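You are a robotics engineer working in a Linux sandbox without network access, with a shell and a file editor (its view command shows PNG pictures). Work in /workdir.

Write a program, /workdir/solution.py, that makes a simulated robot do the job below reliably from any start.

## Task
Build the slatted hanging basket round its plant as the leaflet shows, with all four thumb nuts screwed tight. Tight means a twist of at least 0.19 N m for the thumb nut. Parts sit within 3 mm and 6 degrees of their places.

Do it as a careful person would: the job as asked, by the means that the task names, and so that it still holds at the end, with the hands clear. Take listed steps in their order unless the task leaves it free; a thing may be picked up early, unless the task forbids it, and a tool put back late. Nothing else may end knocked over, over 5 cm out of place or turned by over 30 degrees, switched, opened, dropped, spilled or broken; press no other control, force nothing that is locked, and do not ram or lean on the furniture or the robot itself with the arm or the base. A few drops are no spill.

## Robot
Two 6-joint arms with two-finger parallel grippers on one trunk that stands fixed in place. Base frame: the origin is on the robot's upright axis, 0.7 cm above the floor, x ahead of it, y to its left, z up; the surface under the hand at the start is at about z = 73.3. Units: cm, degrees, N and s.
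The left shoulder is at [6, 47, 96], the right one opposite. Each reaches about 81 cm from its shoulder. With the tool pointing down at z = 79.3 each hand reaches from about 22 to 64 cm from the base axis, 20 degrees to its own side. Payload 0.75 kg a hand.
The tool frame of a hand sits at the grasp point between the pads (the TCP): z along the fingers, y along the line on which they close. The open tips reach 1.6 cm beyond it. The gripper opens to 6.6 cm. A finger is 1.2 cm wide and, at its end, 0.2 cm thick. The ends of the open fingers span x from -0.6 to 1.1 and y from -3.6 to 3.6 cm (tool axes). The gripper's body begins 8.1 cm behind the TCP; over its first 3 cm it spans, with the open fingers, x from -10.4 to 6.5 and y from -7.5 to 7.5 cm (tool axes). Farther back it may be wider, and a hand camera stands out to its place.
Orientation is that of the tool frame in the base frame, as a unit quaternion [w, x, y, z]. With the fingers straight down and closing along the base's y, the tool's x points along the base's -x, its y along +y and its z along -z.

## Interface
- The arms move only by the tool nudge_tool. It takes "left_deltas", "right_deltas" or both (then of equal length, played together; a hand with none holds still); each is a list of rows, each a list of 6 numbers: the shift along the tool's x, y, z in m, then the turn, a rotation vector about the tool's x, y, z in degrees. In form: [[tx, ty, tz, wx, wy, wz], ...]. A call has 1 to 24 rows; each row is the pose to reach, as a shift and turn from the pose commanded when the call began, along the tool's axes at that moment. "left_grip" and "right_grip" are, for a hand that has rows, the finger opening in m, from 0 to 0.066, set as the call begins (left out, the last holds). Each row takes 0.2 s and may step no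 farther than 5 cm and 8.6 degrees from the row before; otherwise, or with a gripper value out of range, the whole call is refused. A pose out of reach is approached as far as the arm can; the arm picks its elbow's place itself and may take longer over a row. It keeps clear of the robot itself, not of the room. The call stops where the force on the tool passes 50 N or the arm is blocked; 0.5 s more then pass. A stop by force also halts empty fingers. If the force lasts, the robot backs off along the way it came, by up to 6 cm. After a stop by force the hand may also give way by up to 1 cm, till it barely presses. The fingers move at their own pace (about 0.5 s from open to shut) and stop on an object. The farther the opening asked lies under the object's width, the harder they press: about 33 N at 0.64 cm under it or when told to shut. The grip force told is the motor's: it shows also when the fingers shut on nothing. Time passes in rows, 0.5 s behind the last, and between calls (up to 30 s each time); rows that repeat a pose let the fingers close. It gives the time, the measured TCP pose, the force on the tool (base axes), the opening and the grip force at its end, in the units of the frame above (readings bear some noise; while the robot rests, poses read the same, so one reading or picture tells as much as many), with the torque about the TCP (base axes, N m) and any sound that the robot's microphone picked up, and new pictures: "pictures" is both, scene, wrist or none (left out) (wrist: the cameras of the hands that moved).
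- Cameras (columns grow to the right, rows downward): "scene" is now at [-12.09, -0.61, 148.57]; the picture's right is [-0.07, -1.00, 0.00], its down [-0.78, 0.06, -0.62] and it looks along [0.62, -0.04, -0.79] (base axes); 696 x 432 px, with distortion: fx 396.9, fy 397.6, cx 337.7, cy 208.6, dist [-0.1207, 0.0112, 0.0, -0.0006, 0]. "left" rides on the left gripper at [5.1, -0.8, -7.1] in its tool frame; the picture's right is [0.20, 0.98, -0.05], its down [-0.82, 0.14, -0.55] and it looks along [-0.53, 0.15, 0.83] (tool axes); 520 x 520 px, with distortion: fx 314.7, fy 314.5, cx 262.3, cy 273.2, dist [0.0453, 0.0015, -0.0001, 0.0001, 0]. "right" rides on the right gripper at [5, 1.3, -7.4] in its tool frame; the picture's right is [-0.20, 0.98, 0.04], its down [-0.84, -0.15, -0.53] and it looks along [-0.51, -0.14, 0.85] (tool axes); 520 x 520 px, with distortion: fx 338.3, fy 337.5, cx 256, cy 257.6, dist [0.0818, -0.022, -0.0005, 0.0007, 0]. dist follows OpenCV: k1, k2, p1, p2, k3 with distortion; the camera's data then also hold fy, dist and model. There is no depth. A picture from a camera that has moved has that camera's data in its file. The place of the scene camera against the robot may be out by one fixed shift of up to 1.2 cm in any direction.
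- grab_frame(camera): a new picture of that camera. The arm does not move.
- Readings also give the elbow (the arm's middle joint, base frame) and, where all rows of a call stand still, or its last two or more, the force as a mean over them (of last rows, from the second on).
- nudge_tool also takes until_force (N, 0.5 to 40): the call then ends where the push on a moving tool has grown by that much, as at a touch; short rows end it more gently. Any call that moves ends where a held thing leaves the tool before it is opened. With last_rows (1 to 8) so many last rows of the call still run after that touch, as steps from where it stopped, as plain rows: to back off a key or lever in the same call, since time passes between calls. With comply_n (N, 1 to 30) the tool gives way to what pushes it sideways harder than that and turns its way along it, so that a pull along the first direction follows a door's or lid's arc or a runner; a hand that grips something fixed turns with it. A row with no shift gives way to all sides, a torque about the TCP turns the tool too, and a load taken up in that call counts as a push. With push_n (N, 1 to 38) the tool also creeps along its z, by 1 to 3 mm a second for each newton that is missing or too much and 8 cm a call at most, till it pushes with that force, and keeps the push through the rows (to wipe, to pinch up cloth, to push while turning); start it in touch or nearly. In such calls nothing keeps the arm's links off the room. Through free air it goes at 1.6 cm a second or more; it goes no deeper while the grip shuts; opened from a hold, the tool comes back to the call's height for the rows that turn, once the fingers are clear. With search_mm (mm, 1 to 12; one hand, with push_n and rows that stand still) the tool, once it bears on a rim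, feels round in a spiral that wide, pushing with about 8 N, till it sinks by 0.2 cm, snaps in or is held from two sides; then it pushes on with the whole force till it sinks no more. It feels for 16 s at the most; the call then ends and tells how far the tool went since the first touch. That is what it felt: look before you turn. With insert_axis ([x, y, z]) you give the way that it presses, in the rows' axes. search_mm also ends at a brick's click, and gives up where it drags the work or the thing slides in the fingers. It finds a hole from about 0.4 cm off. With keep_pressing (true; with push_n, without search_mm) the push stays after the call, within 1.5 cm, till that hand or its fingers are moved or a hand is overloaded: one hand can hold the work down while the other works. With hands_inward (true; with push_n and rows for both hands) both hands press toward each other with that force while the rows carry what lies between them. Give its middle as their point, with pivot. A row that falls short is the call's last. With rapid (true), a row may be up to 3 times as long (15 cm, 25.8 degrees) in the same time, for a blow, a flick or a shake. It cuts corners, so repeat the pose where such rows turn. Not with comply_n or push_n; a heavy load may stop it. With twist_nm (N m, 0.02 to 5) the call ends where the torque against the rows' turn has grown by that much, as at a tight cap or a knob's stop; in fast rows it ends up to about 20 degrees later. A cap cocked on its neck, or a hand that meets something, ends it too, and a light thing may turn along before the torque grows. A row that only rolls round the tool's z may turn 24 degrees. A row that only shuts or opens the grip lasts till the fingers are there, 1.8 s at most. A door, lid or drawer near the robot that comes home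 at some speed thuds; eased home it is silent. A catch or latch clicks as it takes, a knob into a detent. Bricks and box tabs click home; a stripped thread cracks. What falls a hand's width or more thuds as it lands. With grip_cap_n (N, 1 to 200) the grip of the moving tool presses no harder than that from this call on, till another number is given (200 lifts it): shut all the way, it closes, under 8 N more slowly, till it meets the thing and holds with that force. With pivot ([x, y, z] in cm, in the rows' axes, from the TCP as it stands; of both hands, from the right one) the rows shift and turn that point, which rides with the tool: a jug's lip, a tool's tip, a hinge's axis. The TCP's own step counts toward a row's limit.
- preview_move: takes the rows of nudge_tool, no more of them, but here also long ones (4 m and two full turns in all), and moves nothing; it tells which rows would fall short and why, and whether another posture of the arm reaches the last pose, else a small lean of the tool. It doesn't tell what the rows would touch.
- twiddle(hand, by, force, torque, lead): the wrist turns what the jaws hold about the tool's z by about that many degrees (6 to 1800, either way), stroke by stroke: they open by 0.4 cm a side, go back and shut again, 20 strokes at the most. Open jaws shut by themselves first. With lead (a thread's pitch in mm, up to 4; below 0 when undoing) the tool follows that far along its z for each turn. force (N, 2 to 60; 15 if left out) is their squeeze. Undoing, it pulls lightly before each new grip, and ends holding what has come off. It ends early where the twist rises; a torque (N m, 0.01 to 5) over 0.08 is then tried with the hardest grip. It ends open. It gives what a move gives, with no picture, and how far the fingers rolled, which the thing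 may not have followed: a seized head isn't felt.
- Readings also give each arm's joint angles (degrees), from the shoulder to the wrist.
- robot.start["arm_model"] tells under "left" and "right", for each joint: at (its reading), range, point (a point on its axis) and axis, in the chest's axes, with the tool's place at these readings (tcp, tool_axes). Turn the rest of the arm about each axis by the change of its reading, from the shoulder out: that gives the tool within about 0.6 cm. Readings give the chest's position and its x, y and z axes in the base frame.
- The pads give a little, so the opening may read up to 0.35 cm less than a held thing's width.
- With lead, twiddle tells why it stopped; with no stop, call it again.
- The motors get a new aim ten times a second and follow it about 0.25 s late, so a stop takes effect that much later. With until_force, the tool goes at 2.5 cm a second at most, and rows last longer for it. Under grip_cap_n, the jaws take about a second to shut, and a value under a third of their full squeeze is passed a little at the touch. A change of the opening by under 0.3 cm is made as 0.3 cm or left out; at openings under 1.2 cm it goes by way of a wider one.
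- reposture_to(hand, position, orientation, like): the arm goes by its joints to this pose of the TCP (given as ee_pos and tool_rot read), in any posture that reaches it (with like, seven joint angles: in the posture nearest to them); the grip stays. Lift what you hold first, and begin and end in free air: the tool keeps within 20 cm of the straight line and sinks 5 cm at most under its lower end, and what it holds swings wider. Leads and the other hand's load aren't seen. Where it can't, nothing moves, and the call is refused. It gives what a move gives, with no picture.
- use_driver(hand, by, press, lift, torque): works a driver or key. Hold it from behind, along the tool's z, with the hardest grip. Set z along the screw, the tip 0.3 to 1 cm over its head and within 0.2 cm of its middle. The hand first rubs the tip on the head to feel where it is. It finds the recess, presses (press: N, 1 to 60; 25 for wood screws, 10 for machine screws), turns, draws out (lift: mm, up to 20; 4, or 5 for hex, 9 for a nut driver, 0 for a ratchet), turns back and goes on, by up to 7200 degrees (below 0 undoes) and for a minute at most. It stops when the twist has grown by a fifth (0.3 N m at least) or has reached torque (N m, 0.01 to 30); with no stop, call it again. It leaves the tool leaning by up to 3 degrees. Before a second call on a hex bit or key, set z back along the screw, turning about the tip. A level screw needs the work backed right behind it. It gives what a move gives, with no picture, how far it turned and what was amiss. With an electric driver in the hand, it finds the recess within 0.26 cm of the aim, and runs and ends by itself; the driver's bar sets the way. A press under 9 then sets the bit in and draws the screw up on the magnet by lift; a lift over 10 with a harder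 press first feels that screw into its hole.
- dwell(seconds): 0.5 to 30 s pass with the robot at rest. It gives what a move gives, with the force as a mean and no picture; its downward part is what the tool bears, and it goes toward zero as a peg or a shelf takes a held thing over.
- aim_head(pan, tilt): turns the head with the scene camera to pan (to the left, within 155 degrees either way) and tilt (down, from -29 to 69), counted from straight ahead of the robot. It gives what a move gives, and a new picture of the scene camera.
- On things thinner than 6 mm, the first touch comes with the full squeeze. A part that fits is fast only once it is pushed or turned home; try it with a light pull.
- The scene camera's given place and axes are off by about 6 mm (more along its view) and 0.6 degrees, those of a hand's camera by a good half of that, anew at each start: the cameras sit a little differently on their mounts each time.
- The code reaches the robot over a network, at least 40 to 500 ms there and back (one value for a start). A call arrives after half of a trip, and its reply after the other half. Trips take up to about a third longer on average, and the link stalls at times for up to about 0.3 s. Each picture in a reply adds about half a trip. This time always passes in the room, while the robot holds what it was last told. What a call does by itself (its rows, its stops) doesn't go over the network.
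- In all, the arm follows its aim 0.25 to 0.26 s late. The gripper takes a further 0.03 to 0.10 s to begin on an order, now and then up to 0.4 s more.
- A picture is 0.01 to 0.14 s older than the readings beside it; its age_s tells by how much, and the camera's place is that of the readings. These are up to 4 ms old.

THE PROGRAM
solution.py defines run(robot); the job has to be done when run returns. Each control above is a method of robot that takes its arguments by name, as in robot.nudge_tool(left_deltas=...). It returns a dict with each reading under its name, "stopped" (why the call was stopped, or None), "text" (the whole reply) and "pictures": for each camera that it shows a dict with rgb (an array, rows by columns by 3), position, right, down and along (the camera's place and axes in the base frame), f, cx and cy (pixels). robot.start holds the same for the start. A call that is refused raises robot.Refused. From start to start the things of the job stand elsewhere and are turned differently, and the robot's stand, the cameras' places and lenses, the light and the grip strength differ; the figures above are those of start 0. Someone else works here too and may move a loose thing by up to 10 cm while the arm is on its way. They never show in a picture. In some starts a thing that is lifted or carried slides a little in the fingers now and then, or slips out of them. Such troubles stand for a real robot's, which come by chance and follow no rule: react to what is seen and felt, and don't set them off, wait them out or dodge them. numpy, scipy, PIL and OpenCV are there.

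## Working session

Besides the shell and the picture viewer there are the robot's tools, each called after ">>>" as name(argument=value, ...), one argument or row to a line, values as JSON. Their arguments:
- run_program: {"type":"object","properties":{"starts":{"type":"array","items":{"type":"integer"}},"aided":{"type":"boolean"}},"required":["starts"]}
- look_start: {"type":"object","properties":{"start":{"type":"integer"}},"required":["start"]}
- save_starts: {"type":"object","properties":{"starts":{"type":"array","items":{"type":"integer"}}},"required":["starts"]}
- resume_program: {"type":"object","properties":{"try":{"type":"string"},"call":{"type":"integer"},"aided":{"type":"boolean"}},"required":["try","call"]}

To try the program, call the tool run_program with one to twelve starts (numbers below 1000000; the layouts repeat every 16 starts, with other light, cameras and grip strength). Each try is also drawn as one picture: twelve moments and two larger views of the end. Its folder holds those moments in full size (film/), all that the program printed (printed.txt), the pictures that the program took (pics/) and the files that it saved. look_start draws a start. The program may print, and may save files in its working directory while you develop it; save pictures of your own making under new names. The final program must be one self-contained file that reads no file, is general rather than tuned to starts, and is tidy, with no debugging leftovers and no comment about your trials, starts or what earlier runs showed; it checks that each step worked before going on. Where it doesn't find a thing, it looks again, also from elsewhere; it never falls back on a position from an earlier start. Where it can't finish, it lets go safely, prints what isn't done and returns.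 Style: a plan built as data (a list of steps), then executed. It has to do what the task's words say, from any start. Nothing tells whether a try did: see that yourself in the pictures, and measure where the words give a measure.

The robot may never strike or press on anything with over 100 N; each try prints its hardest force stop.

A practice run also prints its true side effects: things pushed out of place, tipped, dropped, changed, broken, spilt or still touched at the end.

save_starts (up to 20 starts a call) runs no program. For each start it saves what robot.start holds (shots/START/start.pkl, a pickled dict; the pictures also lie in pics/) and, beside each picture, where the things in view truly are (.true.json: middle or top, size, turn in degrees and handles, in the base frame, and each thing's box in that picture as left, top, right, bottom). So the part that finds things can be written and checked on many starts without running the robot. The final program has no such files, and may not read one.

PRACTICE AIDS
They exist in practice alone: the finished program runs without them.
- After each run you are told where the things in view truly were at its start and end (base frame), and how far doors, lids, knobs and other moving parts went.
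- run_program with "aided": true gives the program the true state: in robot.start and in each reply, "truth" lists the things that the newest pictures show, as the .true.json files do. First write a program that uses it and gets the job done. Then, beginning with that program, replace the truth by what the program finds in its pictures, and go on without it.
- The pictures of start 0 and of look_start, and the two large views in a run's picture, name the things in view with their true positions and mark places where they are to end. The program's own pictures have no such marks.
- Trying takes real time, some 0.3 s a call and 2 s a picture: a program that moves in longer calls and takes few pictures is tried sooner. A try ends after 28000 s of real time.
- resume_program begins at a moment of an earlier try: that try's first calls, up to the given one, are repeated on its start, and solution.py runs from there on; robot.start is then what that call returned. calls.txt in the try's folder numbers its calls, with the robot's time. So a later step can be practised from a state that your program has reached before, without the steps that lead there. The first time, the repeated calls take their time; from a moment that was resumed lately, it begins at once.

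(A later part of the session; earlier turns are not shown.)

```bash
cd /workdir && cat src/50_see.py src/60_bench.py
```

```text
# ---------------------------------------------------------------- finding things

TABLE_PAINT = np.array([0.88, 1.0, 0.89])


def ramp(value, zero, one):
    return np.clip((value - zero) / (one - zero), 0, 1)


def balance_of(views, table):
    """The colour gains of a camera that give the table ahead of the robot its known paint."""
    ahead = np.stack(np.meshgrid(np.arange(30.0, 62), np.arange(-45.0, 45), [table]), -1)[:, :, 0]
    colours = np.vstack([sample(view.rgb, view.project(ahead))[view.shows(view.project(ahead))] for view in views])
    mint = colours[:, 1].astype(float) - colours[:, 0]
    return TABLE_PAINT / np.median(colours[mint >= np.percentile(mint, 90) - 12], 0)


def likeness(colour, kind):
    """How well colours, balanced against the table's paint, suit a kind of thing (0 to 1)."""
    red, green, blue = np.moveaxis(colour + 0.02, -1, 0)
    warmth, yellow = (red - blue) / red, (green - blue) / np.maximum(red - blue, 0.01)
    mint = 1 - (red + blue) / (2 * green)
    if kind in ("brown", "floor"):
        return ramp(red / green, 1.05, 1.18) * ramp(yellow, 0.74, 0.62) * ramp(yellow, -0.2, 0) * ramp(red, 0.45, 0.8)
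    if kind == "pot":
        return ramp(red / green, 1.06, 1.16) * ramp(yellow, 0.8, 0.66) * ramp(yellow, -0.2, 0) * ramp(red, 0.15, 0.25)
    if kind == "white":
        return ramp(np.minimum(red, blue), 0.98, 1.14) * ramp(mint, 0.095, 0.055)
    if kind == "strap":
        return ramp(green, 0.88, 0.7) * ramp(warmth, 0.25, 0.14) * ramp(mint, 0.11, 0.06)
    if kind == "nut":
        return ramp(warmth, 0.17, 0.33) * ramp(yellow, 0.55, 0.68) * ramp(yellow, 1.3, 1.15) * ramp(red, 0.35, 0.55)
    if kind == "flower":
        return ramp(mint, -0.35, -0.7) * ramp(blue / green, 1.1, 1.4) * ramp(red, 0.3, 0.5)
    return ramp(red / green, 0.99, 0.94) * ramp(mint, 0.03, 0.07) * ramp(blue / green, 0.66, 0.76) * ramp(green, 0.45, 0.6)


class Chart:
    """Views laid over each other on a level plane, as if seen from straight above."""

    def __init__(self, views, middle, spans, cell=0.25, steep=0.5, hiding=()):
        axes = [np.arange(-span, span + cell / 2, cell) for span in spans]
        self.points = np.stack(np.meshgrid(*axes, [0.0], indexing="ij"), -1)[:, :, 0] + middle
        self.cell = cell
        layers = np.full((*self.points.shape, len(views)), 255, np.uint8)
        for k, view in enumerate(views):
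            pixels, sight = view.project(self.points), unit(self.points - view.pose.p)
            good = view.shows(pixels) & (sight[..., 2] < -steep) & (sight @ view.pose.R[:, 2] > 0.3)
            if hiding:
                good &= sample(sum(view.silhouette(part.skin()) for part in hiding), pixels) == 0
            layers[good, :, k] = np.minimum(sample(view.colour, pixels)[good] * 120, 254)
        layers.sort(-1)
        count = (layers < 255).sum(-1, keepdims=True)
        self.seen = count[..., 0, 0] > 0
        middles = np.take_along_axis(layers, np.concatenate([np.maximum(count - 1, 0), count], -1) // 2, -1)
        self.colour = (middles.mean(-1) / 120 * self.seen[..., None]).astype(np.float32)

    def like(self, kind):
        return (likeness(self.colour, kind) * self.seen).astype(np.float32)

    def match(self, kind, scale, allowed, least=0.45):
        """The parts of a kind that show in the chart, with their scores, best first."""
        length, width, height = SIZE[kind]
        axis = np.arange(-int((length * 0.72 + 2) / self.cell), int((length * 0.72 + 2) / self.cell) + 1)
        around = np.stack(np.meshgrid(axis, axis, [0], indexing="ij"), -1)[:, :, 0] * self.cell / scale
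        evidence = (self.like(kind) - 0.4) * self.seen
        best, yaws = np.zeros(self.seen.shape, np.float32), np.zeros(self.seen.shape)
        for yaw in [0] if kind == "nut" else range(0, 180, 3):
            x, y, _ = np.moveaxis(np.abs(around @ rot_z(yaw)), -1, 0)
            if kind == "nut":
                body = np.hypot(x, y) < length / 2
                beside = [np.abs(np.hypot(x, y) - length) < 0.5]
            elif kind == "floor":
                body = (x < length / 2) & (y < 6.9) & (np.abs(wrap(y, 3)) < 0.9)
                beside = [(x < 5) & (y < 6) & ~body, np.abs(np.maximum(x, y) - 8.2) < 0.5]
            else:
                body = (x < length / 2) & (y < width / 2)
                beside = [(x < length / 2) & (np.abs(y - width) < 0.7), (np.abs(x - length / 2 - 1) < 0.8) & (y < 1)]
            kernel = body / body.sum() - sum(zone / zone.sum() for zone in beside) / len(beside)
            score = cv2.filter2D(evidence, -1, kernel.astype(np.float32), borderType=cv2.BORDER_CONSTANT)
            yaws[score > best] = yaw
            best = np.maximum(best, score)
        best *= allowed
        found = []
        while best.max() > least:
            index = np.unravel_index(best.argmax(), best.shape)
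            pose = Pose(self.points[index] - UP * height * scale, rot_z(yaws[index]))
            found.append((float(best[index]), Part(kind, pose, scale)))
            best[np.all(np.abs(pose.inverse(self.points)[..., :2]) < [length / 2 + 1, width / 2 + 1], -1)] = 0
        return found


def find_plant(views, places, scale):
    """The plant at the one of these places where the most views show a pot under blossoms."""
    votes = []
    for kind, heights, blur in (("pot", (1, 2.5), 2), ("flower", (12, 14.5), 9)):
        total, count = 0, 0.5
        for view in views:
            mask = cv2.GaussianBlur(likeness(view.colour, kind), (0, 0), blur)
            for height in heights:
                points = places + UP * height * scale
                pixels = view.project(points)
                good = view.shows(pixels) & ((points - view.pose.p) @ view.pose.R[:, 2] > 3)
                total, count = total + good * sample(mask, pixels[None])[0], count + good
        votes.append(total / count)
    score = (votes[0] + 0.15) * votes[1]
    return Part("plant", Pose(places[score.argmax()]), scale) if score.max() > 0.05 else None


PROBE = np.arange(-45, 45.1, 0.5)


def probe_edges(part, view, spread, model):
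    """For each edge point in sight: the contrast peaks across it, its weight and how it moves with the pose."""
    points = part.at(model[:, 0])
    sight = view.pose.p - points
    facing = np.einsum("nkj,nj->nk", model[:, 2:] @ part.pose.R.T, sight) > 0
    pixels = view.project(points)
    along = view.project(points + 0.02 * model[:, 1] @ part.pose.R.T) - pixels + 1e-9
    sharp = np.sum(model[:, 2] * model[:, 3], 1) < 0.9
    weight = np.where(facing.all(1), 0.7 * sharp, facing.any(1)) * ramp(norm(along) * norm(sight) / view.f, 0, 0.014)
    keep = (weight > 0.1) & view.shows(pixels) & (sight @ view.pose.R[:, 2] < -2)
    if part.kind == "plant":
        keep &= np.sum(model[:, 0, :2] * unit((sight @ part.pose.R)[:, :2]), 1) > -0.3
    if keep.sum() < 12:
        return None
    pixels, along = pixels[keep], unit(along[keep])
    across = along[:, ::-1] * [1, -1]
    lines = pixels[:, None] + across[:, None] * PROBE[:, None]
    profile = sum(sample(view.colour, lines + along[:, None] * k) for k in (-1.5, 0, 1.5)) + 0.5
    slope = 2 * ndimage.gaussian_filter1d(profile, 1.8, axis=1, order=1) / ndimage.uniform_filter1d(profile, 25, axis=1)
    contrast = norm(2 * slope - slope.mean(-1, keepdims=True))
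    peaks = (contrast >= ndimage.maximum_filter1d(contrast, 5, axis=1)) * contrast ** 2 / (contrast ** 2 + 0.04 ** 2)
    moves = [np.sum((view.project(part.varied(step).at(model[keep, 0])) - pixels) * across, 1) * 100
             for step in spread / 100]
    return peaks, weight[keep], np.array(moves).T


def fit_edges(part, views, spread, models=None):
    """The part moved so that its edges suit the views, and the share of them that does.

    The spread tells how far it may be off: three shifts and three turns in its own axes, and the scale.
    A matrix gives such changes as its rows. models may give, for each view, the edges to look for.
    """
    models = models or [model_edges(part.kind)] * len(views)
    spread = np.diag(spread) if np.ndim(spread) == 1 else np.array(spread)
    spread = spread[spread.any(1)]
    dice = np.random.default_rng(0)
    change, share = np.zeros(len(spread)), 0.0
    for scatter in (1.0, 0.3, 0.0):
        probes = [probe_edges(part.varied(change @ spread), view, spread, model) for view, model in zip(views, models)]
        if not any(probes):
            return part, 0.0
        peaks, weight, moves = (np.concatenate(column) for column in zip(*filter(None, probes)))
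        step = np.zeros(len(spread))
        if scatter:
            few = dice.permutation(len(peaks))[:500]
            trials = dice.normal(0, scatter, (1500, len(spread)))
            for _ in range(7):
                blur = max(0.8, 0.25 * np.std(trials @ moves[few].T, 0).mean())
                near = np.minimum(ndimage.gaussian_filter1d(peaks[few], 2 * blur, axis=1) * 5 * blur, 1)
                index = np.round((trials @ moves[few].T - PROBE[0]) * 2).astype(int).clip(0, len(PROBE) - 1)
                merit = near[np.arange(len(few)), index] @ weight[few] / weight[few].sum()
                best = trials[np.argsort(0.008 * norm(change + trials) ** 2 - merit)[:60]]
                trials = np.vstack([best, dice.choice(best, 700) + 0.5 * (dice.choice(best, 700) - dice.choice(best, 700))])
            step = best[0]
        for blur in (1.5, 1.2, 1, 0.8, 0.8, 0.8):
            pull = peaks * np.exp(-0.5 * ((PROBE - (moves @ step)[:, None]) / blur) ** 2)
            mass = pull.sum(1) + 1e-9
            trust = weight * mass / 4
            step = np.linalg.solve(moves.T * trust @ moves + np.eye(len(spread)),
                                   moves.T @ (trust * (pull @ PROBE) / mass) - change)
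        change, share = change + step, float(np.average(mass > 0.25, weights=weight))
    return part.varied(change @ spread), share

# ---------------------------------------------------------------- the table and what is on it

KIT = {"brown": 8, "white": 4, "strap": 2, "nut": 4}
PLATFORM = (0, 0, 20, 62, 0.1, 0, 84)       # the robot's own stand, as a prism
FOREARM_RADIUS = 4.0
MAT = 20.0
ON_TABLE = (0.4, 0.4, 0.3, 0.4, 0.4, 2, 0)  # spread of a part that a chart has shown
ROUND_ON_TABLE = (0.3, 0.3, 0.3, 0, 0, 0, 0)
POT_ON_TABLE = (0.8, 0.8, 0.25, 0.7, 0.7, 0, 0)


def spread_on_table(kind):
    return np.array({"nut": ROUND_ON_TABLE, "plant": POT_ON_TABLE}.get(kind, ON_TABLE))


def views_onto(point, views, steep=0.5, most=8):
    """The views that show a point best."""
    good = [view for view in views if unit(point - view.pose.p)[2] < -steep and view.shows(view.project(point), 20)]
    return sorted(good, key=lambda view: norm(point - view.pose.p))[:most]


def morph(mask, operation, size):
    return cv2.morphologyEx(mask.astype(np.uint8), operation,
                            cv2.getStructuringElement(cv2.MORPH_ELLIPSE, (size, size))) > 0


class Bench:
    """What is known of the table: its extent, the tall things that stand on it, and the parts."""

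    CELL = 0.3

    def __init__(self, views, height):
        self.height, self.parts, self.floor, self.site = height, [], None, None
        chart = self.chart(views, 0.0)
        paint = morph(cv2.blur(chart.like("table"), (5, 5)) > 0.55, cv2.MORPH_OPEN, 5)
        patches = ndimage.label(morph(paint, cv2.MORPH_DILATE, 9))[0]
        paint &= patches == np.bincount(patches[patches > 0]).argmax()
        hull = cv2.convexHull(cv2.findNonZero(paint.astype(np.uint8)))
        self.points, top = chart.points, cv2.fillConvexPoly(np.zeros(paint.shape, np.uint8), hull, 1) > 0
        covered = ndimage.label(morph(top & ~paint, cv2.MORPH_OPEN, 25))[0]
        at_the_back = covered[~np.pad(top, ((0, 8), (0, 0)))[8:]]
        tall = morph(np.isin(covered, at_the_back[at_the_back > 0]), cv2.MORPH_DILATE, 11)
        tall = morph(tall & ~paint, cv2.MORPH_OPEN, 11)
        self.from_tall = ndimage.distance_transform_edt(~tall) * self.CELL if tall.any() else np.full(top.shape, 99.0)
        self.from_edge = ndimage.distance_transform_edt(top) * self.CELL
        self.open = (self.from_edge > 0.9) & (self.from_tall > 1)
        self.from_mat = self._from_mat((chart.like("strap") - 1.2 * paint + 0.1) * self.open)

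    def chart(self, views, height, hiding=()):
        return Chart(views, [49, 0, self.height + height], (40, 112), self.CELL, 0.45, hiding)

    def _from_mat(self, evidence):
        """Each place's distance from the edge of the square mat, below zero on the mat."""
        around = np.stack(np.meshgrid(*[np.arange(-52, 53) * self.CELL] * 2, [0], indexing="ij"), -1)[:, :, 0]
        fits = []
        for yaw in range(0, 90, 2):
            square = np.abs(around @ rot_z(yaw)).max(-1) < MAT / 2
            score = cv2.filter2D(evidence, -1, square.astype(float))
            fits.append((score.max(), yaw, score.argmax()))
        _, yaw, index = max(fits)
        return np.abs((self.points - self.points.reshape(-1, 3)[index]) @ rot_z(yaw)).max(-1) - MAT / 2

    def look_up(self, layer, points):
        index = np.round((points[..., :2] - self.points[0, 0, :2]) / self.CELL).astype(int)
        return layer[index[..., 0].clip(0, layer.shape[0] - 1), index[..., 1].clip(0, layer.shape[1] - 1)]

    def loose(self, *kinds):
        return [part for part in self.parts
                if not part.built and part is not self.floor and (part.kind in kinds or not kinds)]

    def fit_basket(self, views, spread):
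        """The floor moved so that it, its rods and the slats and straps on them suit the views, and the share that does."""
        floor, built = self.floor, [part for part in self.parts if part.built]
        edges = [model_edges("floor"), model_edges("rods")]
        for part in built:
            if part.kind not in ("plant", "nut"):
                seat, own = floor.pose.inverse @ part.pose, model_edges(part.kind)[::2]
                own = own[np.hypot(np.abs(own[:, 0, 0]) - ROD, own[:, 0, 1]) > 0.7] @ seat.R.T
                own[:, 0] += seat.p / floor.scale
                edges.append(own)
        return fit_edges(floor, views, spread, self.edges_in_sight(floor, np.vstack(edges), views))

    def edges_in_sight(self, part, edges, views):
        room = Room(self, [self.floor, *(other for other in self.parts if other.built and other is not part)])
        return [edges[~room.hides(part.at(edges[:, 0]), view.pose.p)] for view in views]

    def move_basket(self, pose):
        """Note a new pose of the floor, with all that is built on it."""
        change = pose @ self.floor.pose.inverse
        for part in self.parts:
            if part.built:
                part.pose = change @ part.pose
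        self.floor.pose = pose

    def take_stock(self, views):
        """Find anew the floor, unless it is built on, and all loose parts."""
        self.parts = [part for part in self.parts if part.built]
        if not self.parts:
            found = self.chart(views, SIZE["floor"][2]).match("floor", 1.0, self.open)
            if not found:
                raise Setback("the basket's floor is nowhere to be seen")
            floor = found[0][1]
            self.floor = fit_edges(floor, views_onto(floor.pose.p, views), (0.5, 0.5, 0.4, 1, 1, 2, 0.04))[0]
        self.parts.append(self.floor)
        scale = self.floor.scale
        under_floor = np.abs(self.floor.pose.inverse(self.points)[..., :2]).max(-1) < 7.8 * scale
        allowed = self.open & ~under_floor
        if not any(part.kind == "plant" for part in self.parts):
            plant = find_plant(views, self.points[::3, ::3][allowed[::3, ::3]], scale)
            if plant:
                self.parts.append(fit_edges(plant, views_onto(plant.at(UP * 4), views, 0.3), POT_ON_TABLE)[0])
                allowed &= norm((self.points - self.parts[-1].pose.p)[..., :2]) > 3
        hiding = [part for part in self.parts if part is not self.floor]
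        raised = self.chart(views, 1.3, hiding)
        for kind, count in KIT.items():
            count -= sum(part.kind == kind for part in self.parts)
            chart = self.chart(views, 0.3, hiding) if kind == "strap" else raised
            found = []
            for score, part in chart.match(kind, scale, allowed)[:count + 4]:
                part.pose.p[2] = self.height
                part, share = fit_edges(part, views_onto(part.pose.p, views, most=4), spread_on_table(kind))
                found += [(score + 2 * share, part)] * (share > 0.35)
            self.parts += [part for _, part in sorted(found, key=lambda one: -one[0])[:count]]


class Room:
    """The free space among some parts, the tall things on the table and the robot's stand."""

    def __init__(self, bench, parts):
        self.bench = bench
        frames = [Pose()] + [part.pose for part in parts for _ in PRISMS[part.kind]]
        sizes = np.vstack([PLATFORM] + [np.array(PRISMS[part.kind]) * part.scale for part in parts])
        self.axes = np.array([frame.R for frame in frames])
        self.middles = np.array([frame([x, y, (low + high) / 2]) for frame, (x, y, *_, low, high) in zip(frames, sizes)])
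        self.halves, self.radii = np.c_[sizes[:, 2:4], (sizes[:, 6] - sizes[:, 5]) / 2], sizes[:, 4]

    def _gaps(self, points, which=slice(None)):
        beyond = np.abs((points - self.middles[which, None]) @ self.axes[which]) - self.halves[which, None]
        aside = norm(np.maximum(beyond[..., :2], 0)) - self.radii[which, None]
        return np.where((aside > 0) & (beyond[..., 2] > 0), np.hypot(aside, beyond[..., 2]),
                        np.maximum(aside, beyond[..., 2]))

    def gaps(self, points, enough=6.0):
        """How far each point is from the nearest thing; the table's top doesn't count."""
        middle = (points.min(0) + points.max(0)) / 2
        near = self._gaps(middle[None])[:, 0] < norm(points - middle).max() + enough
        tall = np.maximum(self.bench.look_up(self.bench.from_tall, points), points[:, 2] - self.bench.height - 32)
        return np.minimum(self._gaps(points, near).min(0, initial=enough), tall)

    def hides(self, points, eye):
        """Which of these points are hidden from an eye."""
        start, ray = (points - self.middles[:, None]) @ self.axes, unit(eye - points) @ self.axes + 1e-9
        halves = (self.halves + np.outer(self.radii, [0.8, 0.8, 0]) - 0.03)[:, None]
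        entry, leave = np.sort([(-halves - start) / ray, (halves - start) / ray], 0)
        return ((entry.max(-1) < leave.min(-1)) & (leave.min(-1) > 0)).any(0)

    def around(self, arm, motors, opening, load=None):
        """The least gap between the arm, with its load if one is given, and anything else."""
        tool = arm.pose_at(motors)
        fingers = tool(np.vstack([finger_points(round(opening, 1), side) for side in (-1, 1)]))
        body = tool(arm.body)
        gap = min(self.gaps(fingers).min(), self.gaps(body).min() - 0.3, body[:, 2].min() - self.bench.height - 0.3,
                  self.gaps(arm.forearm(motors), 10).min() - FOREARM_RADIUS)
        return gap if load is None else min(gap, self.gaps(tool(load)).min())

    def strain(self, arm, pose, grasp, lift=2.5, least=0.35):
        """How awkward it is to take or leave a part at this pose; infinite if it can't be done."""
        tool = pose @ grasp.tool
        stations = []
        for station in (tool, tool.raised(lift), tool @ Pose([0, 0, -grasp.approach])):
            stations.append(arm.solve(station, margin=3))
            if stations[-1] is None:
                return np.inf
        gap = np.inf
        for motors in stations:
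            gap = min(gap, self.around(arm, motors, grasp.opening))
            if gap < least:
                return np.inf
        elbow, wrist = np.min(stations, 0)[[2, 4]]
        return 2 * ramp(gap, 1.5, 0.3) + ramp(elbow, 50, 24) + ramp(wrist, 30, 17)

    def route(self, arm, goal, opening, load=None):
        """Motor angles along a clear way to a pose, as low as the things in between allow."""
        start, end, best, least = arm.pose, arm.reach(goal), None, 0.6
        ends = [self.around(arm, motors, opening, load) for motors in (arm.motors, end)]
        tips = np.vstack([finger_points(round(opening, 1), -1), finger_points(round(opening, 1), 1)]
                         + ([] if load is None else [load]))
        lowest = min(start(tips)[:, 2].min() - 0.3, goal(tips)[:, 2].min() - 0.3, self.bench.height + 2.5)
        heights = (0, 7, 12, 16.5, 20, 23.5, 27)
        if norm((goal.p - start.p)[:2]) > 16:
            heights = heights[4 if load is None else 1:]
        for backing, height in itertools.product((0, 6, 12), heights):
            stops = [self.lifted(arm, pose @ Pose([0, 0, -backing]), tips, height) for pose in (start, goal)]
            if not all(stops):
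                continue
            path = (arm.way(arm.motors, stops[0]) + arm.sweep(arm.reach(stops[0]), arm.reach(stops[1]))
                    + arm.way(arm.reach(stops[1]), goal))
            lack = 0.0
            for before, after in zip([arm.motors] + path, path):
                for motors in ((before + after) / 2, after):
                    tool = arm.pose_at(motors)
                    wanted = min(1.8, *(gap - 0.2 + 0.1 * norm(tool.p - pose.p) for gap, pose in zip(ends, (start, goal))))
                    lack = max(lack, wanted - self.around(arm, motors, opening, load), lowest - tool(tips)[:, 2].min())
                if lack >= least:
                    break
            if lack < least:
                best, least = path, lack
            if least <= 0:
                break
        if best is None:
            raise Setback(f"there is no clear way for the {arm.side} arm")
        return best

    def lifted(self, arm, pose, tips=((0, 0, 0),), height=0.0):
        """The pose lifted until these tool points are so high over the table, drawn in as far as reach demands."""
        pose = pose.raised(max(0.0, self.bench.height + height - pose(tips)[:, 2].min()))
        inward = unit((arm.shoulder - pose.p) * [1, 1, 0])
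        poses = (pose.shifted(inward * pull) for pull in range(0, 16, 2))
        return next((pose for pose in poses if arm.solve(pose) is not None), None)
```

```bash
cd /workdir && cat src/70_choose.py src/80_hand.py
```

```text
# ---------------------------------------------------------------- choosing grasps and places

SITE_ROOM = 9.5            # half the width of the square that is cleared for the floor


def seat_of(kind, layer, side):
    """Where a part belongs in the floor's frame, at scale 1. Layers count from the floor, whose boards run along x."""
    height = SIZE["floor"][2] + min(layer, 6) * SIZE["brown"][2]
    if kind == "plant":
        return Pose(UP * height)
    if kind == "nut":
        return Pose(CORNERS[side] + UP * (height + SIZE["strap"][2]))
    turn = rot_z(90 if kind in SLATS and layer % 2 == 0 else 0)
    return Pose(turn @ [0, side * ROD, height], turn)


def seat_poses(floor, kind, seat):
    """The poses in which a part sits in its seat, one for each way round."""
    step = {"plant": 10, "nut": 15}.get(kind, 180)
    return [floor.pose @ Pose(seat.p * floor.scale, seat.R @ rot_z(yaw)) for yaw in range(0, 360, step)]


def rod_height(floor, seat):
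    """How far the rods' ends stand above a seat."""
    return (ROD_TOP - seat.p[2]) * floor.scale


class Planner:
    """Chooses which hand takes what, how, and where it is put."""

    def __init__(self, bench, arms):
        self.bench, self.arms = bench, arms
        self.builder = min(arms, key=lambda arm: arm.reach_to(bench.floor.pose.p))

    def room(self, without=None, adding=()):
        parts = [part for part in self.bench.parts if part is not without]
        return Room(self.bench, parts + list(adding))

    def room_for(self, part, adding=()):
        """The room for the hand that takes a part."""
        return self.room(part, [*adding, replace(part, kind="rods")] if part.kind == "floor" else adding)

    def takes(self, arm, part, grasps=None, adding=(), most=40):
        """The ways in which an arm can take a part, as (cost, grasp), the best first."""
        room, ways = self.room_for(part, adding), []
        for grasp in grasps_of(part.kind, part.scale) if grasps is None else grasps:
            if arm.reach_to(part.pose(grasp.tool.p)) < 78 and len(ways) < most:
                cost = grasp.cost + room.strain(arm, part.pose, grasp)
                if cost < np.inf:
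                    ways.append((cost, grasp))
        return sorted(ways, key=lambda way: way[0])

    def fittings(self, floor, kind, seat, room):
        """The grasps with which the builder can bring a part to its seat.

        Each comes with its cost, the part's pose in the seat and how far above it the hand must let go.
        """
        arm, top, ways, tried = self.builder, rod_height(floor, seat), {}, {}
        drops = {"plant": [0], "strap": [0], "nut": [top]}.get(kind, [0, 0.7, 1.4, 2.1, 2.8, 3.5])

        def judge(pose, grasp):
            if arm.solve((pose @ grasp.tool).raised(top + 2.5), margin=3) is None:
                return np.inf, 0
            costs = ((room.strain(arm, pose.raised(drop), grasp, top - drop + 1, 0.6) + drop, drop) for drop in drops)
            return next((cost for cost in costs if cost[0] < np.inf), (np.inf, 0))

        for grasp in grasps_of(kind, floor.scale):
            for pose in seat_poses(floor, kind, seat) if grasp.builds else ():
                key = tuple(np.round((pose @ grasp.tool)(np.eye(3) * 10).ravel(), 2))
                if key not in tried:
                    tried[key] = judge(pose, grasp)
                if tried[key][0] < ways.get(grasp, [np.inf])[0]:
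                    ways[grasp] = (tried[key][0], pose, tried[key][1])
        return ways

    def suits(self, floor):
        """Whether the builder could do all the work on the floor where it stands."""
        for tip in floor.at(CORNERS + UP * ROD_TOP):
            facing = rot_z(heading(tip - self.builder.shoulder))
            motors = self.builder.solve(Pose(tip + UP * 3, facing @ FINGERS_DOWN), margin=3)
            if motors is None or motors[2] < 44:
                return False
        room = Room(self.bench, [floor, Part("plant", floor.pose.raised(floor.size[2]), floor.scale)])
        return all(self.fittings(floor, "brown", seat_of("brown", layer, side), room)
                   for layer in (0, 1) for side in (-1, 1))

    def floor_grasp(self, site, among):
        """The builder's best grasp for carrying the floor to a site among these parts, if it has one."""
        floor = self.bench.floor
        rooms = [(Room(self.bench, [*among, Part("rods", pose, floor.scale)]), pose) for pose in (floor.pose, site)]
        cost, grasp = min(((grasp.cost + sum(room.strain(self.builder, pose, grasp) for room, pose in rooms), grasp)
                           for grasp in grasps_of("floor", floor.scale)), key=lambda way: way[0])
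        return grasp if cost < np.inf else None

    def choose_site(self):
        """Choose the builder and where it is to build. Returns that pose, and the floor's grasp if it has to move."""
        bench, floor = self.bench, self.bench.floor
        self.builder = min(self.arms, key=lambda arm: arm.reach_to(floor.pose.p))
        if self.suits(floor) and self._firm_ground(floor.pose.p[None], floor.pose.R)[0]:
            return floor.pose, None
        places = bench.points[::5, ::5].reshape(-1, 3)
        off_reach = np.abs(self.builder.reach_to(places) - 42)
        good = (off_reach < 7) & (bench.look_up(bench.from_tall, places) > 18)
        places, off_reach, sites = places[good], off_reach[good], []
        for turn in range(-45, 46, 15):
            facing = rot_z(floor.pose.yaw + turn)
            cost = norm(places - floor.pose.p) / 8 + abs(turn) / 40 + off_reach / 6
            cost += 3 * ~self._firm_ground(places, facing)
            cost[bench.look_up(bench.from_edge, places) < 13] = np.inf
            for part in bench.loose():
                cost += np.abs(((part.skin() - places[:, None]) @ facing)[..., :2]).max(-1).min(-1) < SITE_ROOM
            sites += [(value, Pose(place, facing)) for value, place in zip(cost, places) if value < np.inf]
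        for _, pose in sorted(sites, key=lambda site: site[0])[:120]:
            grasp = self.suits(replace(floor, pose=pose)) and self.floor_grasp(pose, [])
            if grasp:
                return pose, grasp
        raise Setback("there is no place within reach to build the basket")

    def _firm_ground(self, places, facing):
        """Where the floor wouldn't rock on the mat's edge."""
        corners = places[:, None] + CORNERS * 1.3 * self.bench.floor.scale @ facing.T
        return ((self.bench.look_up(self.bench.from_mat, corners).min(1) > 0)
                | (self.bench.look_up(self.bench.from_mat, places) < -4))

    def in_the_way(self):
        """The parts that lie on the site, or that no hand could take once the basket stands there."""
        bench = self.bench
        basket = Part("basket", bench.site, bench.floor.scale)
        for part in sorted(bench.loose(), key=lambda part: part.kind != "plant"):
            near = np.abs(bench.site.inverse(part.skin())[:, :2]).max(1).min()
            if bench.site is not bench.floor.pose and (
                    near < SITE_ROOM or part.kind == "plant" and not self.floor_grasp(bench.site, [part])):
                yield part
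            elif near < 25 and not any(self.takes(arm, part, adding=[replace(basket, kind="floor") if part.kind == "plant" else basket], most=1) for arm in self.arms):
                yield part

    def free_spots(self, part, arms):
        """Poses in which a part can lie on the table, the handiest for these arms first."""
        bench = self.bench
        room = self.room(part, [Part("basket", bench.site, part.scale)])
        places = bench.points[::6, ::6].reshape(-1, 3)
        places = places[np.max([np.abs(arm.reach_to(places) - 46) for arm in arms], 0) < 22]
        gaps = np.array([room.gaps(row + UP * 0.2) for row in bench.points[::2, ::2]]).repeat(2, 0).repeat(2, 1)
        length, width, _ = part.size
        spots = []
        for yaw in range(0, 360, 15) if length > width else range(0, 360, 30):
            spine = places[:, None] + np.linspace(-0.5, 0.5, 9)[:, None] * (length - width) * rot_z(yaw)[:, 0]
            gap = np.minimum(bench.look_up(gaps, spine), bench.look_up(bench.from_edge, spine) - 2).min(1) - width / 2
            from_mat = bench.look_up(bench.from_mat, spine)
            level = (from_mat.min(1) > width / 2 + 1) | (from_mat.max(1) < -width / 2 - 1) & (part.kind != "strap")
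            cost = np.max([np.abs(arm.reach_to(places) - 44) for arm in arms], 0) - 2 * np.minimum(gap, 3.5)
            cost += norm(places - part.pose.p) / 10 + abs(wrap(yaw - part.pose.yaw)) / 90
            cost += np.where(level, 0, 3 if part.kind in SLATS else np.inf)
            cost += 0.5 * np.maximum(0, 19 - norm((places - bench.site.p)[:, :2]))
            spots += [(value, place, yaw) for value, place in zip(cost[gap > 1.5], places[gap > 1.5]) if value < np.inf]
        return (Pose(place, rot_z(yaw)) for _, place, yaw in sorted(spots, key=lambda spot: spot[0])[:2500])

    def shift(self, part, wanted):
        """A move (arm, grasp, spot) after which the builder can take a part with one of the wanted grasps.

        Failing that, one after which it can take the part in any way.
        """
        ways = {arm: self.takes(arm, part, most=24) for arm in self.arms}
        ways = {arm: found for arm, found in ways.items() if found}
        movers = sorted(ways, key=lambda arm: ways[arm][0][0] + 1.5 * (arm is not self.builder))
        now = self.room(part)
        later = self.room(part, [Part("floor" if part.kind == "plant" else "basket", self.bench.site, part.scale)])
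        for grasps, ease in ((wanted, 1.2), (wanted, 4), (grasps_of(part.kind, part.scale)[:60], 4)):
            for arm in movers:
                for spot in self.free_spots(part, {arm, self.builder}):
                    if any(later.strain(self.builder, spot, grasp, least=0.9) < ease for grasp in grasps):
                        cost, grasp = min(((cost + now.strain(arm, spot, grasp, least=0.7), grasp)
                                           for cost, grasp in ways[arm]), key=lambda way: way[0])
                        if cost < ways[arm][0][0] + ease:
                            return arm, grasp, spot
        return None



# ---------------------------------------------------------------- handling parts

POT_GRIP, FULL_GRIP = 8, 200            # N
# How far a part may sit off its expected place in the fingers: shifts and turns in the tool's axes.
IN_HAND = np.array([0.2, 0.12, 0.2, 1.0, 2.0, 1.0])


def spread_about(centre, amounts):
    """Shifts and turns about a frame given in a part's own frame, as rows for fit_edges."""
    changes = [centre.nudged(step) @ centre.inverse for step in np.diag(amounts) if step.any()]
    return [np.r_[change.p, to_rotvec(change.R), 0] for change in changes]


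def levelled(pose):
    return Pose(pose.p, rot_z(pose.yaw))


class Hand:
    """What one arm can do with parts: look at them, take them, carry them and set them down."""

    def __init__(self, arm, planner):
        self.arm, self.planner, self.bench = arm, planner, planner.bench
        self.part = self.grasp = self.hold = None       # what it holds, how, and its pose in the tool frame

    def travel(self, goal, **options):
        """Go to a pose along a clear way."""
        load = replace(self.part, pose=self.hold).skin() if self.part else None
        opening = max(self.arm.gap, options.get("grip", 0))
        return self.arm.follow(self.planner.room(self.part).route(self.arm, goal, opening, load), hold=2, **options)

    def viewpoint(self, point, turn, distance=13.0, aside=0.0):
        """A free pose of the tool, turned about like this, from which its camera sees a point."""
        room = self.planner.room(self.part)
        load = replace(self.part, pose=self.hold).skin() if self.part else None
        outward = unit((point - self.arm.shoulder) * [1, 1, 0])
        options = itertools.product((0, -3, 3, -6, 6, 10), (0, 2, 4, 6, 9, -3), (0, 8, 16, -8, -16, -28))
        for farther, pull, tilt in sorted(options, key=lambda o: abs(o[0]) + abs(o[1]) + abs(o[2]) / 3):
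            leaning = from_rotvec(np.cross(outward, UP) * tilt) @ turn
            pose = Pose(point - leaning @ [-3, aside, distance + farther] - outward * pull, leaning)
            motors = self.arm.solve(pose, margin=2)
            if motors is not None and room.around(self.arm, motors, self.arm.gap if self.part else WIDE_OPEN, load) > 1.5:
                return pose
        raise Setback(f"the {self.arm.side} hand finds no place to look from")

    def inspect(self, part, turn):
        """Look at a part on the table from close by and measure where it is."""
        top = part.pose(UP * part.size[2])
        distance = 17 if part.kind in ("floor", "plant") else 13
        view = self.travel(self.viewpoint((part.pose.p + top) / 2, turn, distance), grip=WIDE_OPEN, look=True)
        seeds = [part]
        if part.kind != "plant":
            chart = Chart([view], top, (12, 12), 0.2, 0.3)
            for _, found in chart.match(part.kind, part.scale, norm(chart.points - top) < 1.8, 0.3)[:1]:
                skew = 0 if part.kind == "nut" else wrap(found.pose.yaw - part.pose.yaw, 180)
                seeds.append(replace(part, pose=Pose(found.pose.p, rot_z(part.pose.yaw + skew))))
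        fits = [fit_edges(seed, [view], spread_on_table(part.kind)) for seed in seeds]
        self._accept(part, *max(fits, key=lambda fit: fit[1]), view)

    @staticmethod
    def _accept(part, measured, share, view):
        dev.fit("look", part, measured, share, view)  # DEV
        if share < 0.5:
            raise Setback(f"{NAMES[part.kind]} doesn't look as expected")
        part.pose, part.view = levelled(measured.pose), view

    def take(self, part, grasp):
        """Pick a part up from the table."""
        arm, planned = self.arm, part.pose
        self.inspect(part, (part.pose @ grasp.tool).R)
        back = Pose([0, 0, -grasp.approach])
        path = self.planner.room_for(part).route(arm, part.pose @ grasp.tool @ back, grasp.opening)
        view = arm.follow(path, hold=2, grip=grasp.opening, look=True)
        self._accept(part, *fit_edges(part, [part.view, view, view], spread_on_table(part.kind) / 2), view)
        tool = part.pose @ grasp.tool
        fine = 0.06 if part.kind == "nut" else 0.15
        arm.settle(tool @ back, 0.15, slack=0.4, tries=3)
        arm.slide(tool @ Pose([0, 0, -0.3]), step=0.8, hold=1)
        if norm(arm.pose.p - tool.p) > 0.9:
            raise Setback(f"the fingers met something on their way to {NAMES[part.kind]}")
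        arm.settle(tool, fine, slack=0.1, tries=4)
        dev.log("at grasp", (tool.inverse @ arm.pose).p, arm.force)  # DEV
        slip = arm.pose.inverse @ tool
        self.part, self.grasp = part, grasp
        self.hold = Pose(slip.p * [1, 0, 1], rot_y(to_rotvec(slip.R)[1])) @ grasp.tool.inverse
        arm.rest(2, grip=0, grip_cap_n=POT_GRIP if part.kind == "plant" else FULL_GRIP)
        dev.log("gap", arm.gap, grasp.width)  # DEV
        self._check_grip()
        part.view = arm.slide(arm.pose.raised(2.5), step=1.0, hold=1, look=True)

    def _check_grip(self):
        if not -0.3 - 0.07 * self.grasp.width < self.arm.gap - self.grasp.width < 0.35:
            raise Setback(f"the fingers don't hold {NAMES[self.part.kind]} as they should")

    def measure_hold(self, views, amounts=IN_HAND):
        """Measure how the part sits in the fingers, and blank it out of these views."""
        self._check_grip()
        views = [view.in_tool_frame() for view in views]
        amounts = amounts * ([1, 1, 1, 1, 1, 0] if self.part.kind == "nut" else 1)
        held, share = replace(self.part, pose=self.hold), 0.0
        for widening in (1, 3):
            fit = fit_edges(replace(held, pose=self.hold), views, spread_about(self.hold.inverse @ Pose(UP * 0.7), amounts * widening))
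            if fit[1] > share + 0.06:
                held, share = fit
        dev.fit("hold", replace(held, pose=self.hold), held, share, views[-1])  # DEV
        if share < 0.5:
            raise Setback(f"{NAMES[self.part.kind]} has slid in the fingers")
        self.hold = held.pose
        for view in views:
            view.blank(held.skin())

    def lower(self, pose, depth):
        """Let the tool down to this pose, and on by up to depth, until the load bears. Returns how far above it is."""
        arm = self.arm
        arm.slide(pose.raised(0.3), step=0.8, hold=1, learn=False)
        for height in np.arange(0, -depth, -0.25):
            arm.slide(pose.raised(height), hold=1, learn=False)
            dev.log("lower", height, arm.pose.p - pose.p, arm.force)  # DEV
            if arm.pose.p[2] - pose.p[2] > height + 0.3:
                break
        return arm.pose.p[2] - pose.p[2]

    def release(self):
        self.arm.rest(2, grip=self.grasp.opening, grip_cap_n=FULL_GRIP)
        self.part = None

    def back_off(self):
        self.arm.follow(self.arm.way(self.arm.motors, self.arm.pose @ Pose([0, 0, -self.grasp.approach])))

    def give_up(self):
        """Draw back from whatever the hand was doing, and lay down what it still holds."""
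        arm = self.arm
        if self.part and arm.gap < 0.15:
            self.release()
        arm.follow(arm.way(arm.motors, self.planner.room().lifted(arm, arm.pose.raised(3))), learn=False)
        arm.anchor()
        if self.part:
            room = self.planner.room(self.part)
            self.put_down(next(spot for spot in self.planner.free_spots(self.part, [arm])
                               if room.strain(arm, spot, self.grasp, least=0.7) < np.inf))

    def put_down(self, spot):
        """Set the held part on the table."""
        part, tool = self.part, spot @ self.grasp.tool
        tool = tool.raised(spot.p[2] - replace(part, pose=tool @ self.hold).skin()[:, 2].min())
        self.travel(tool.raised(2.2))
        self._check_grip()
        self.lower(tool, 0.8)
        part.pose = Pose([*self.arm.pose(self.hold.p)[:2], spot.p[2]], spot.R)
        self.release()
        self.back_off()
```

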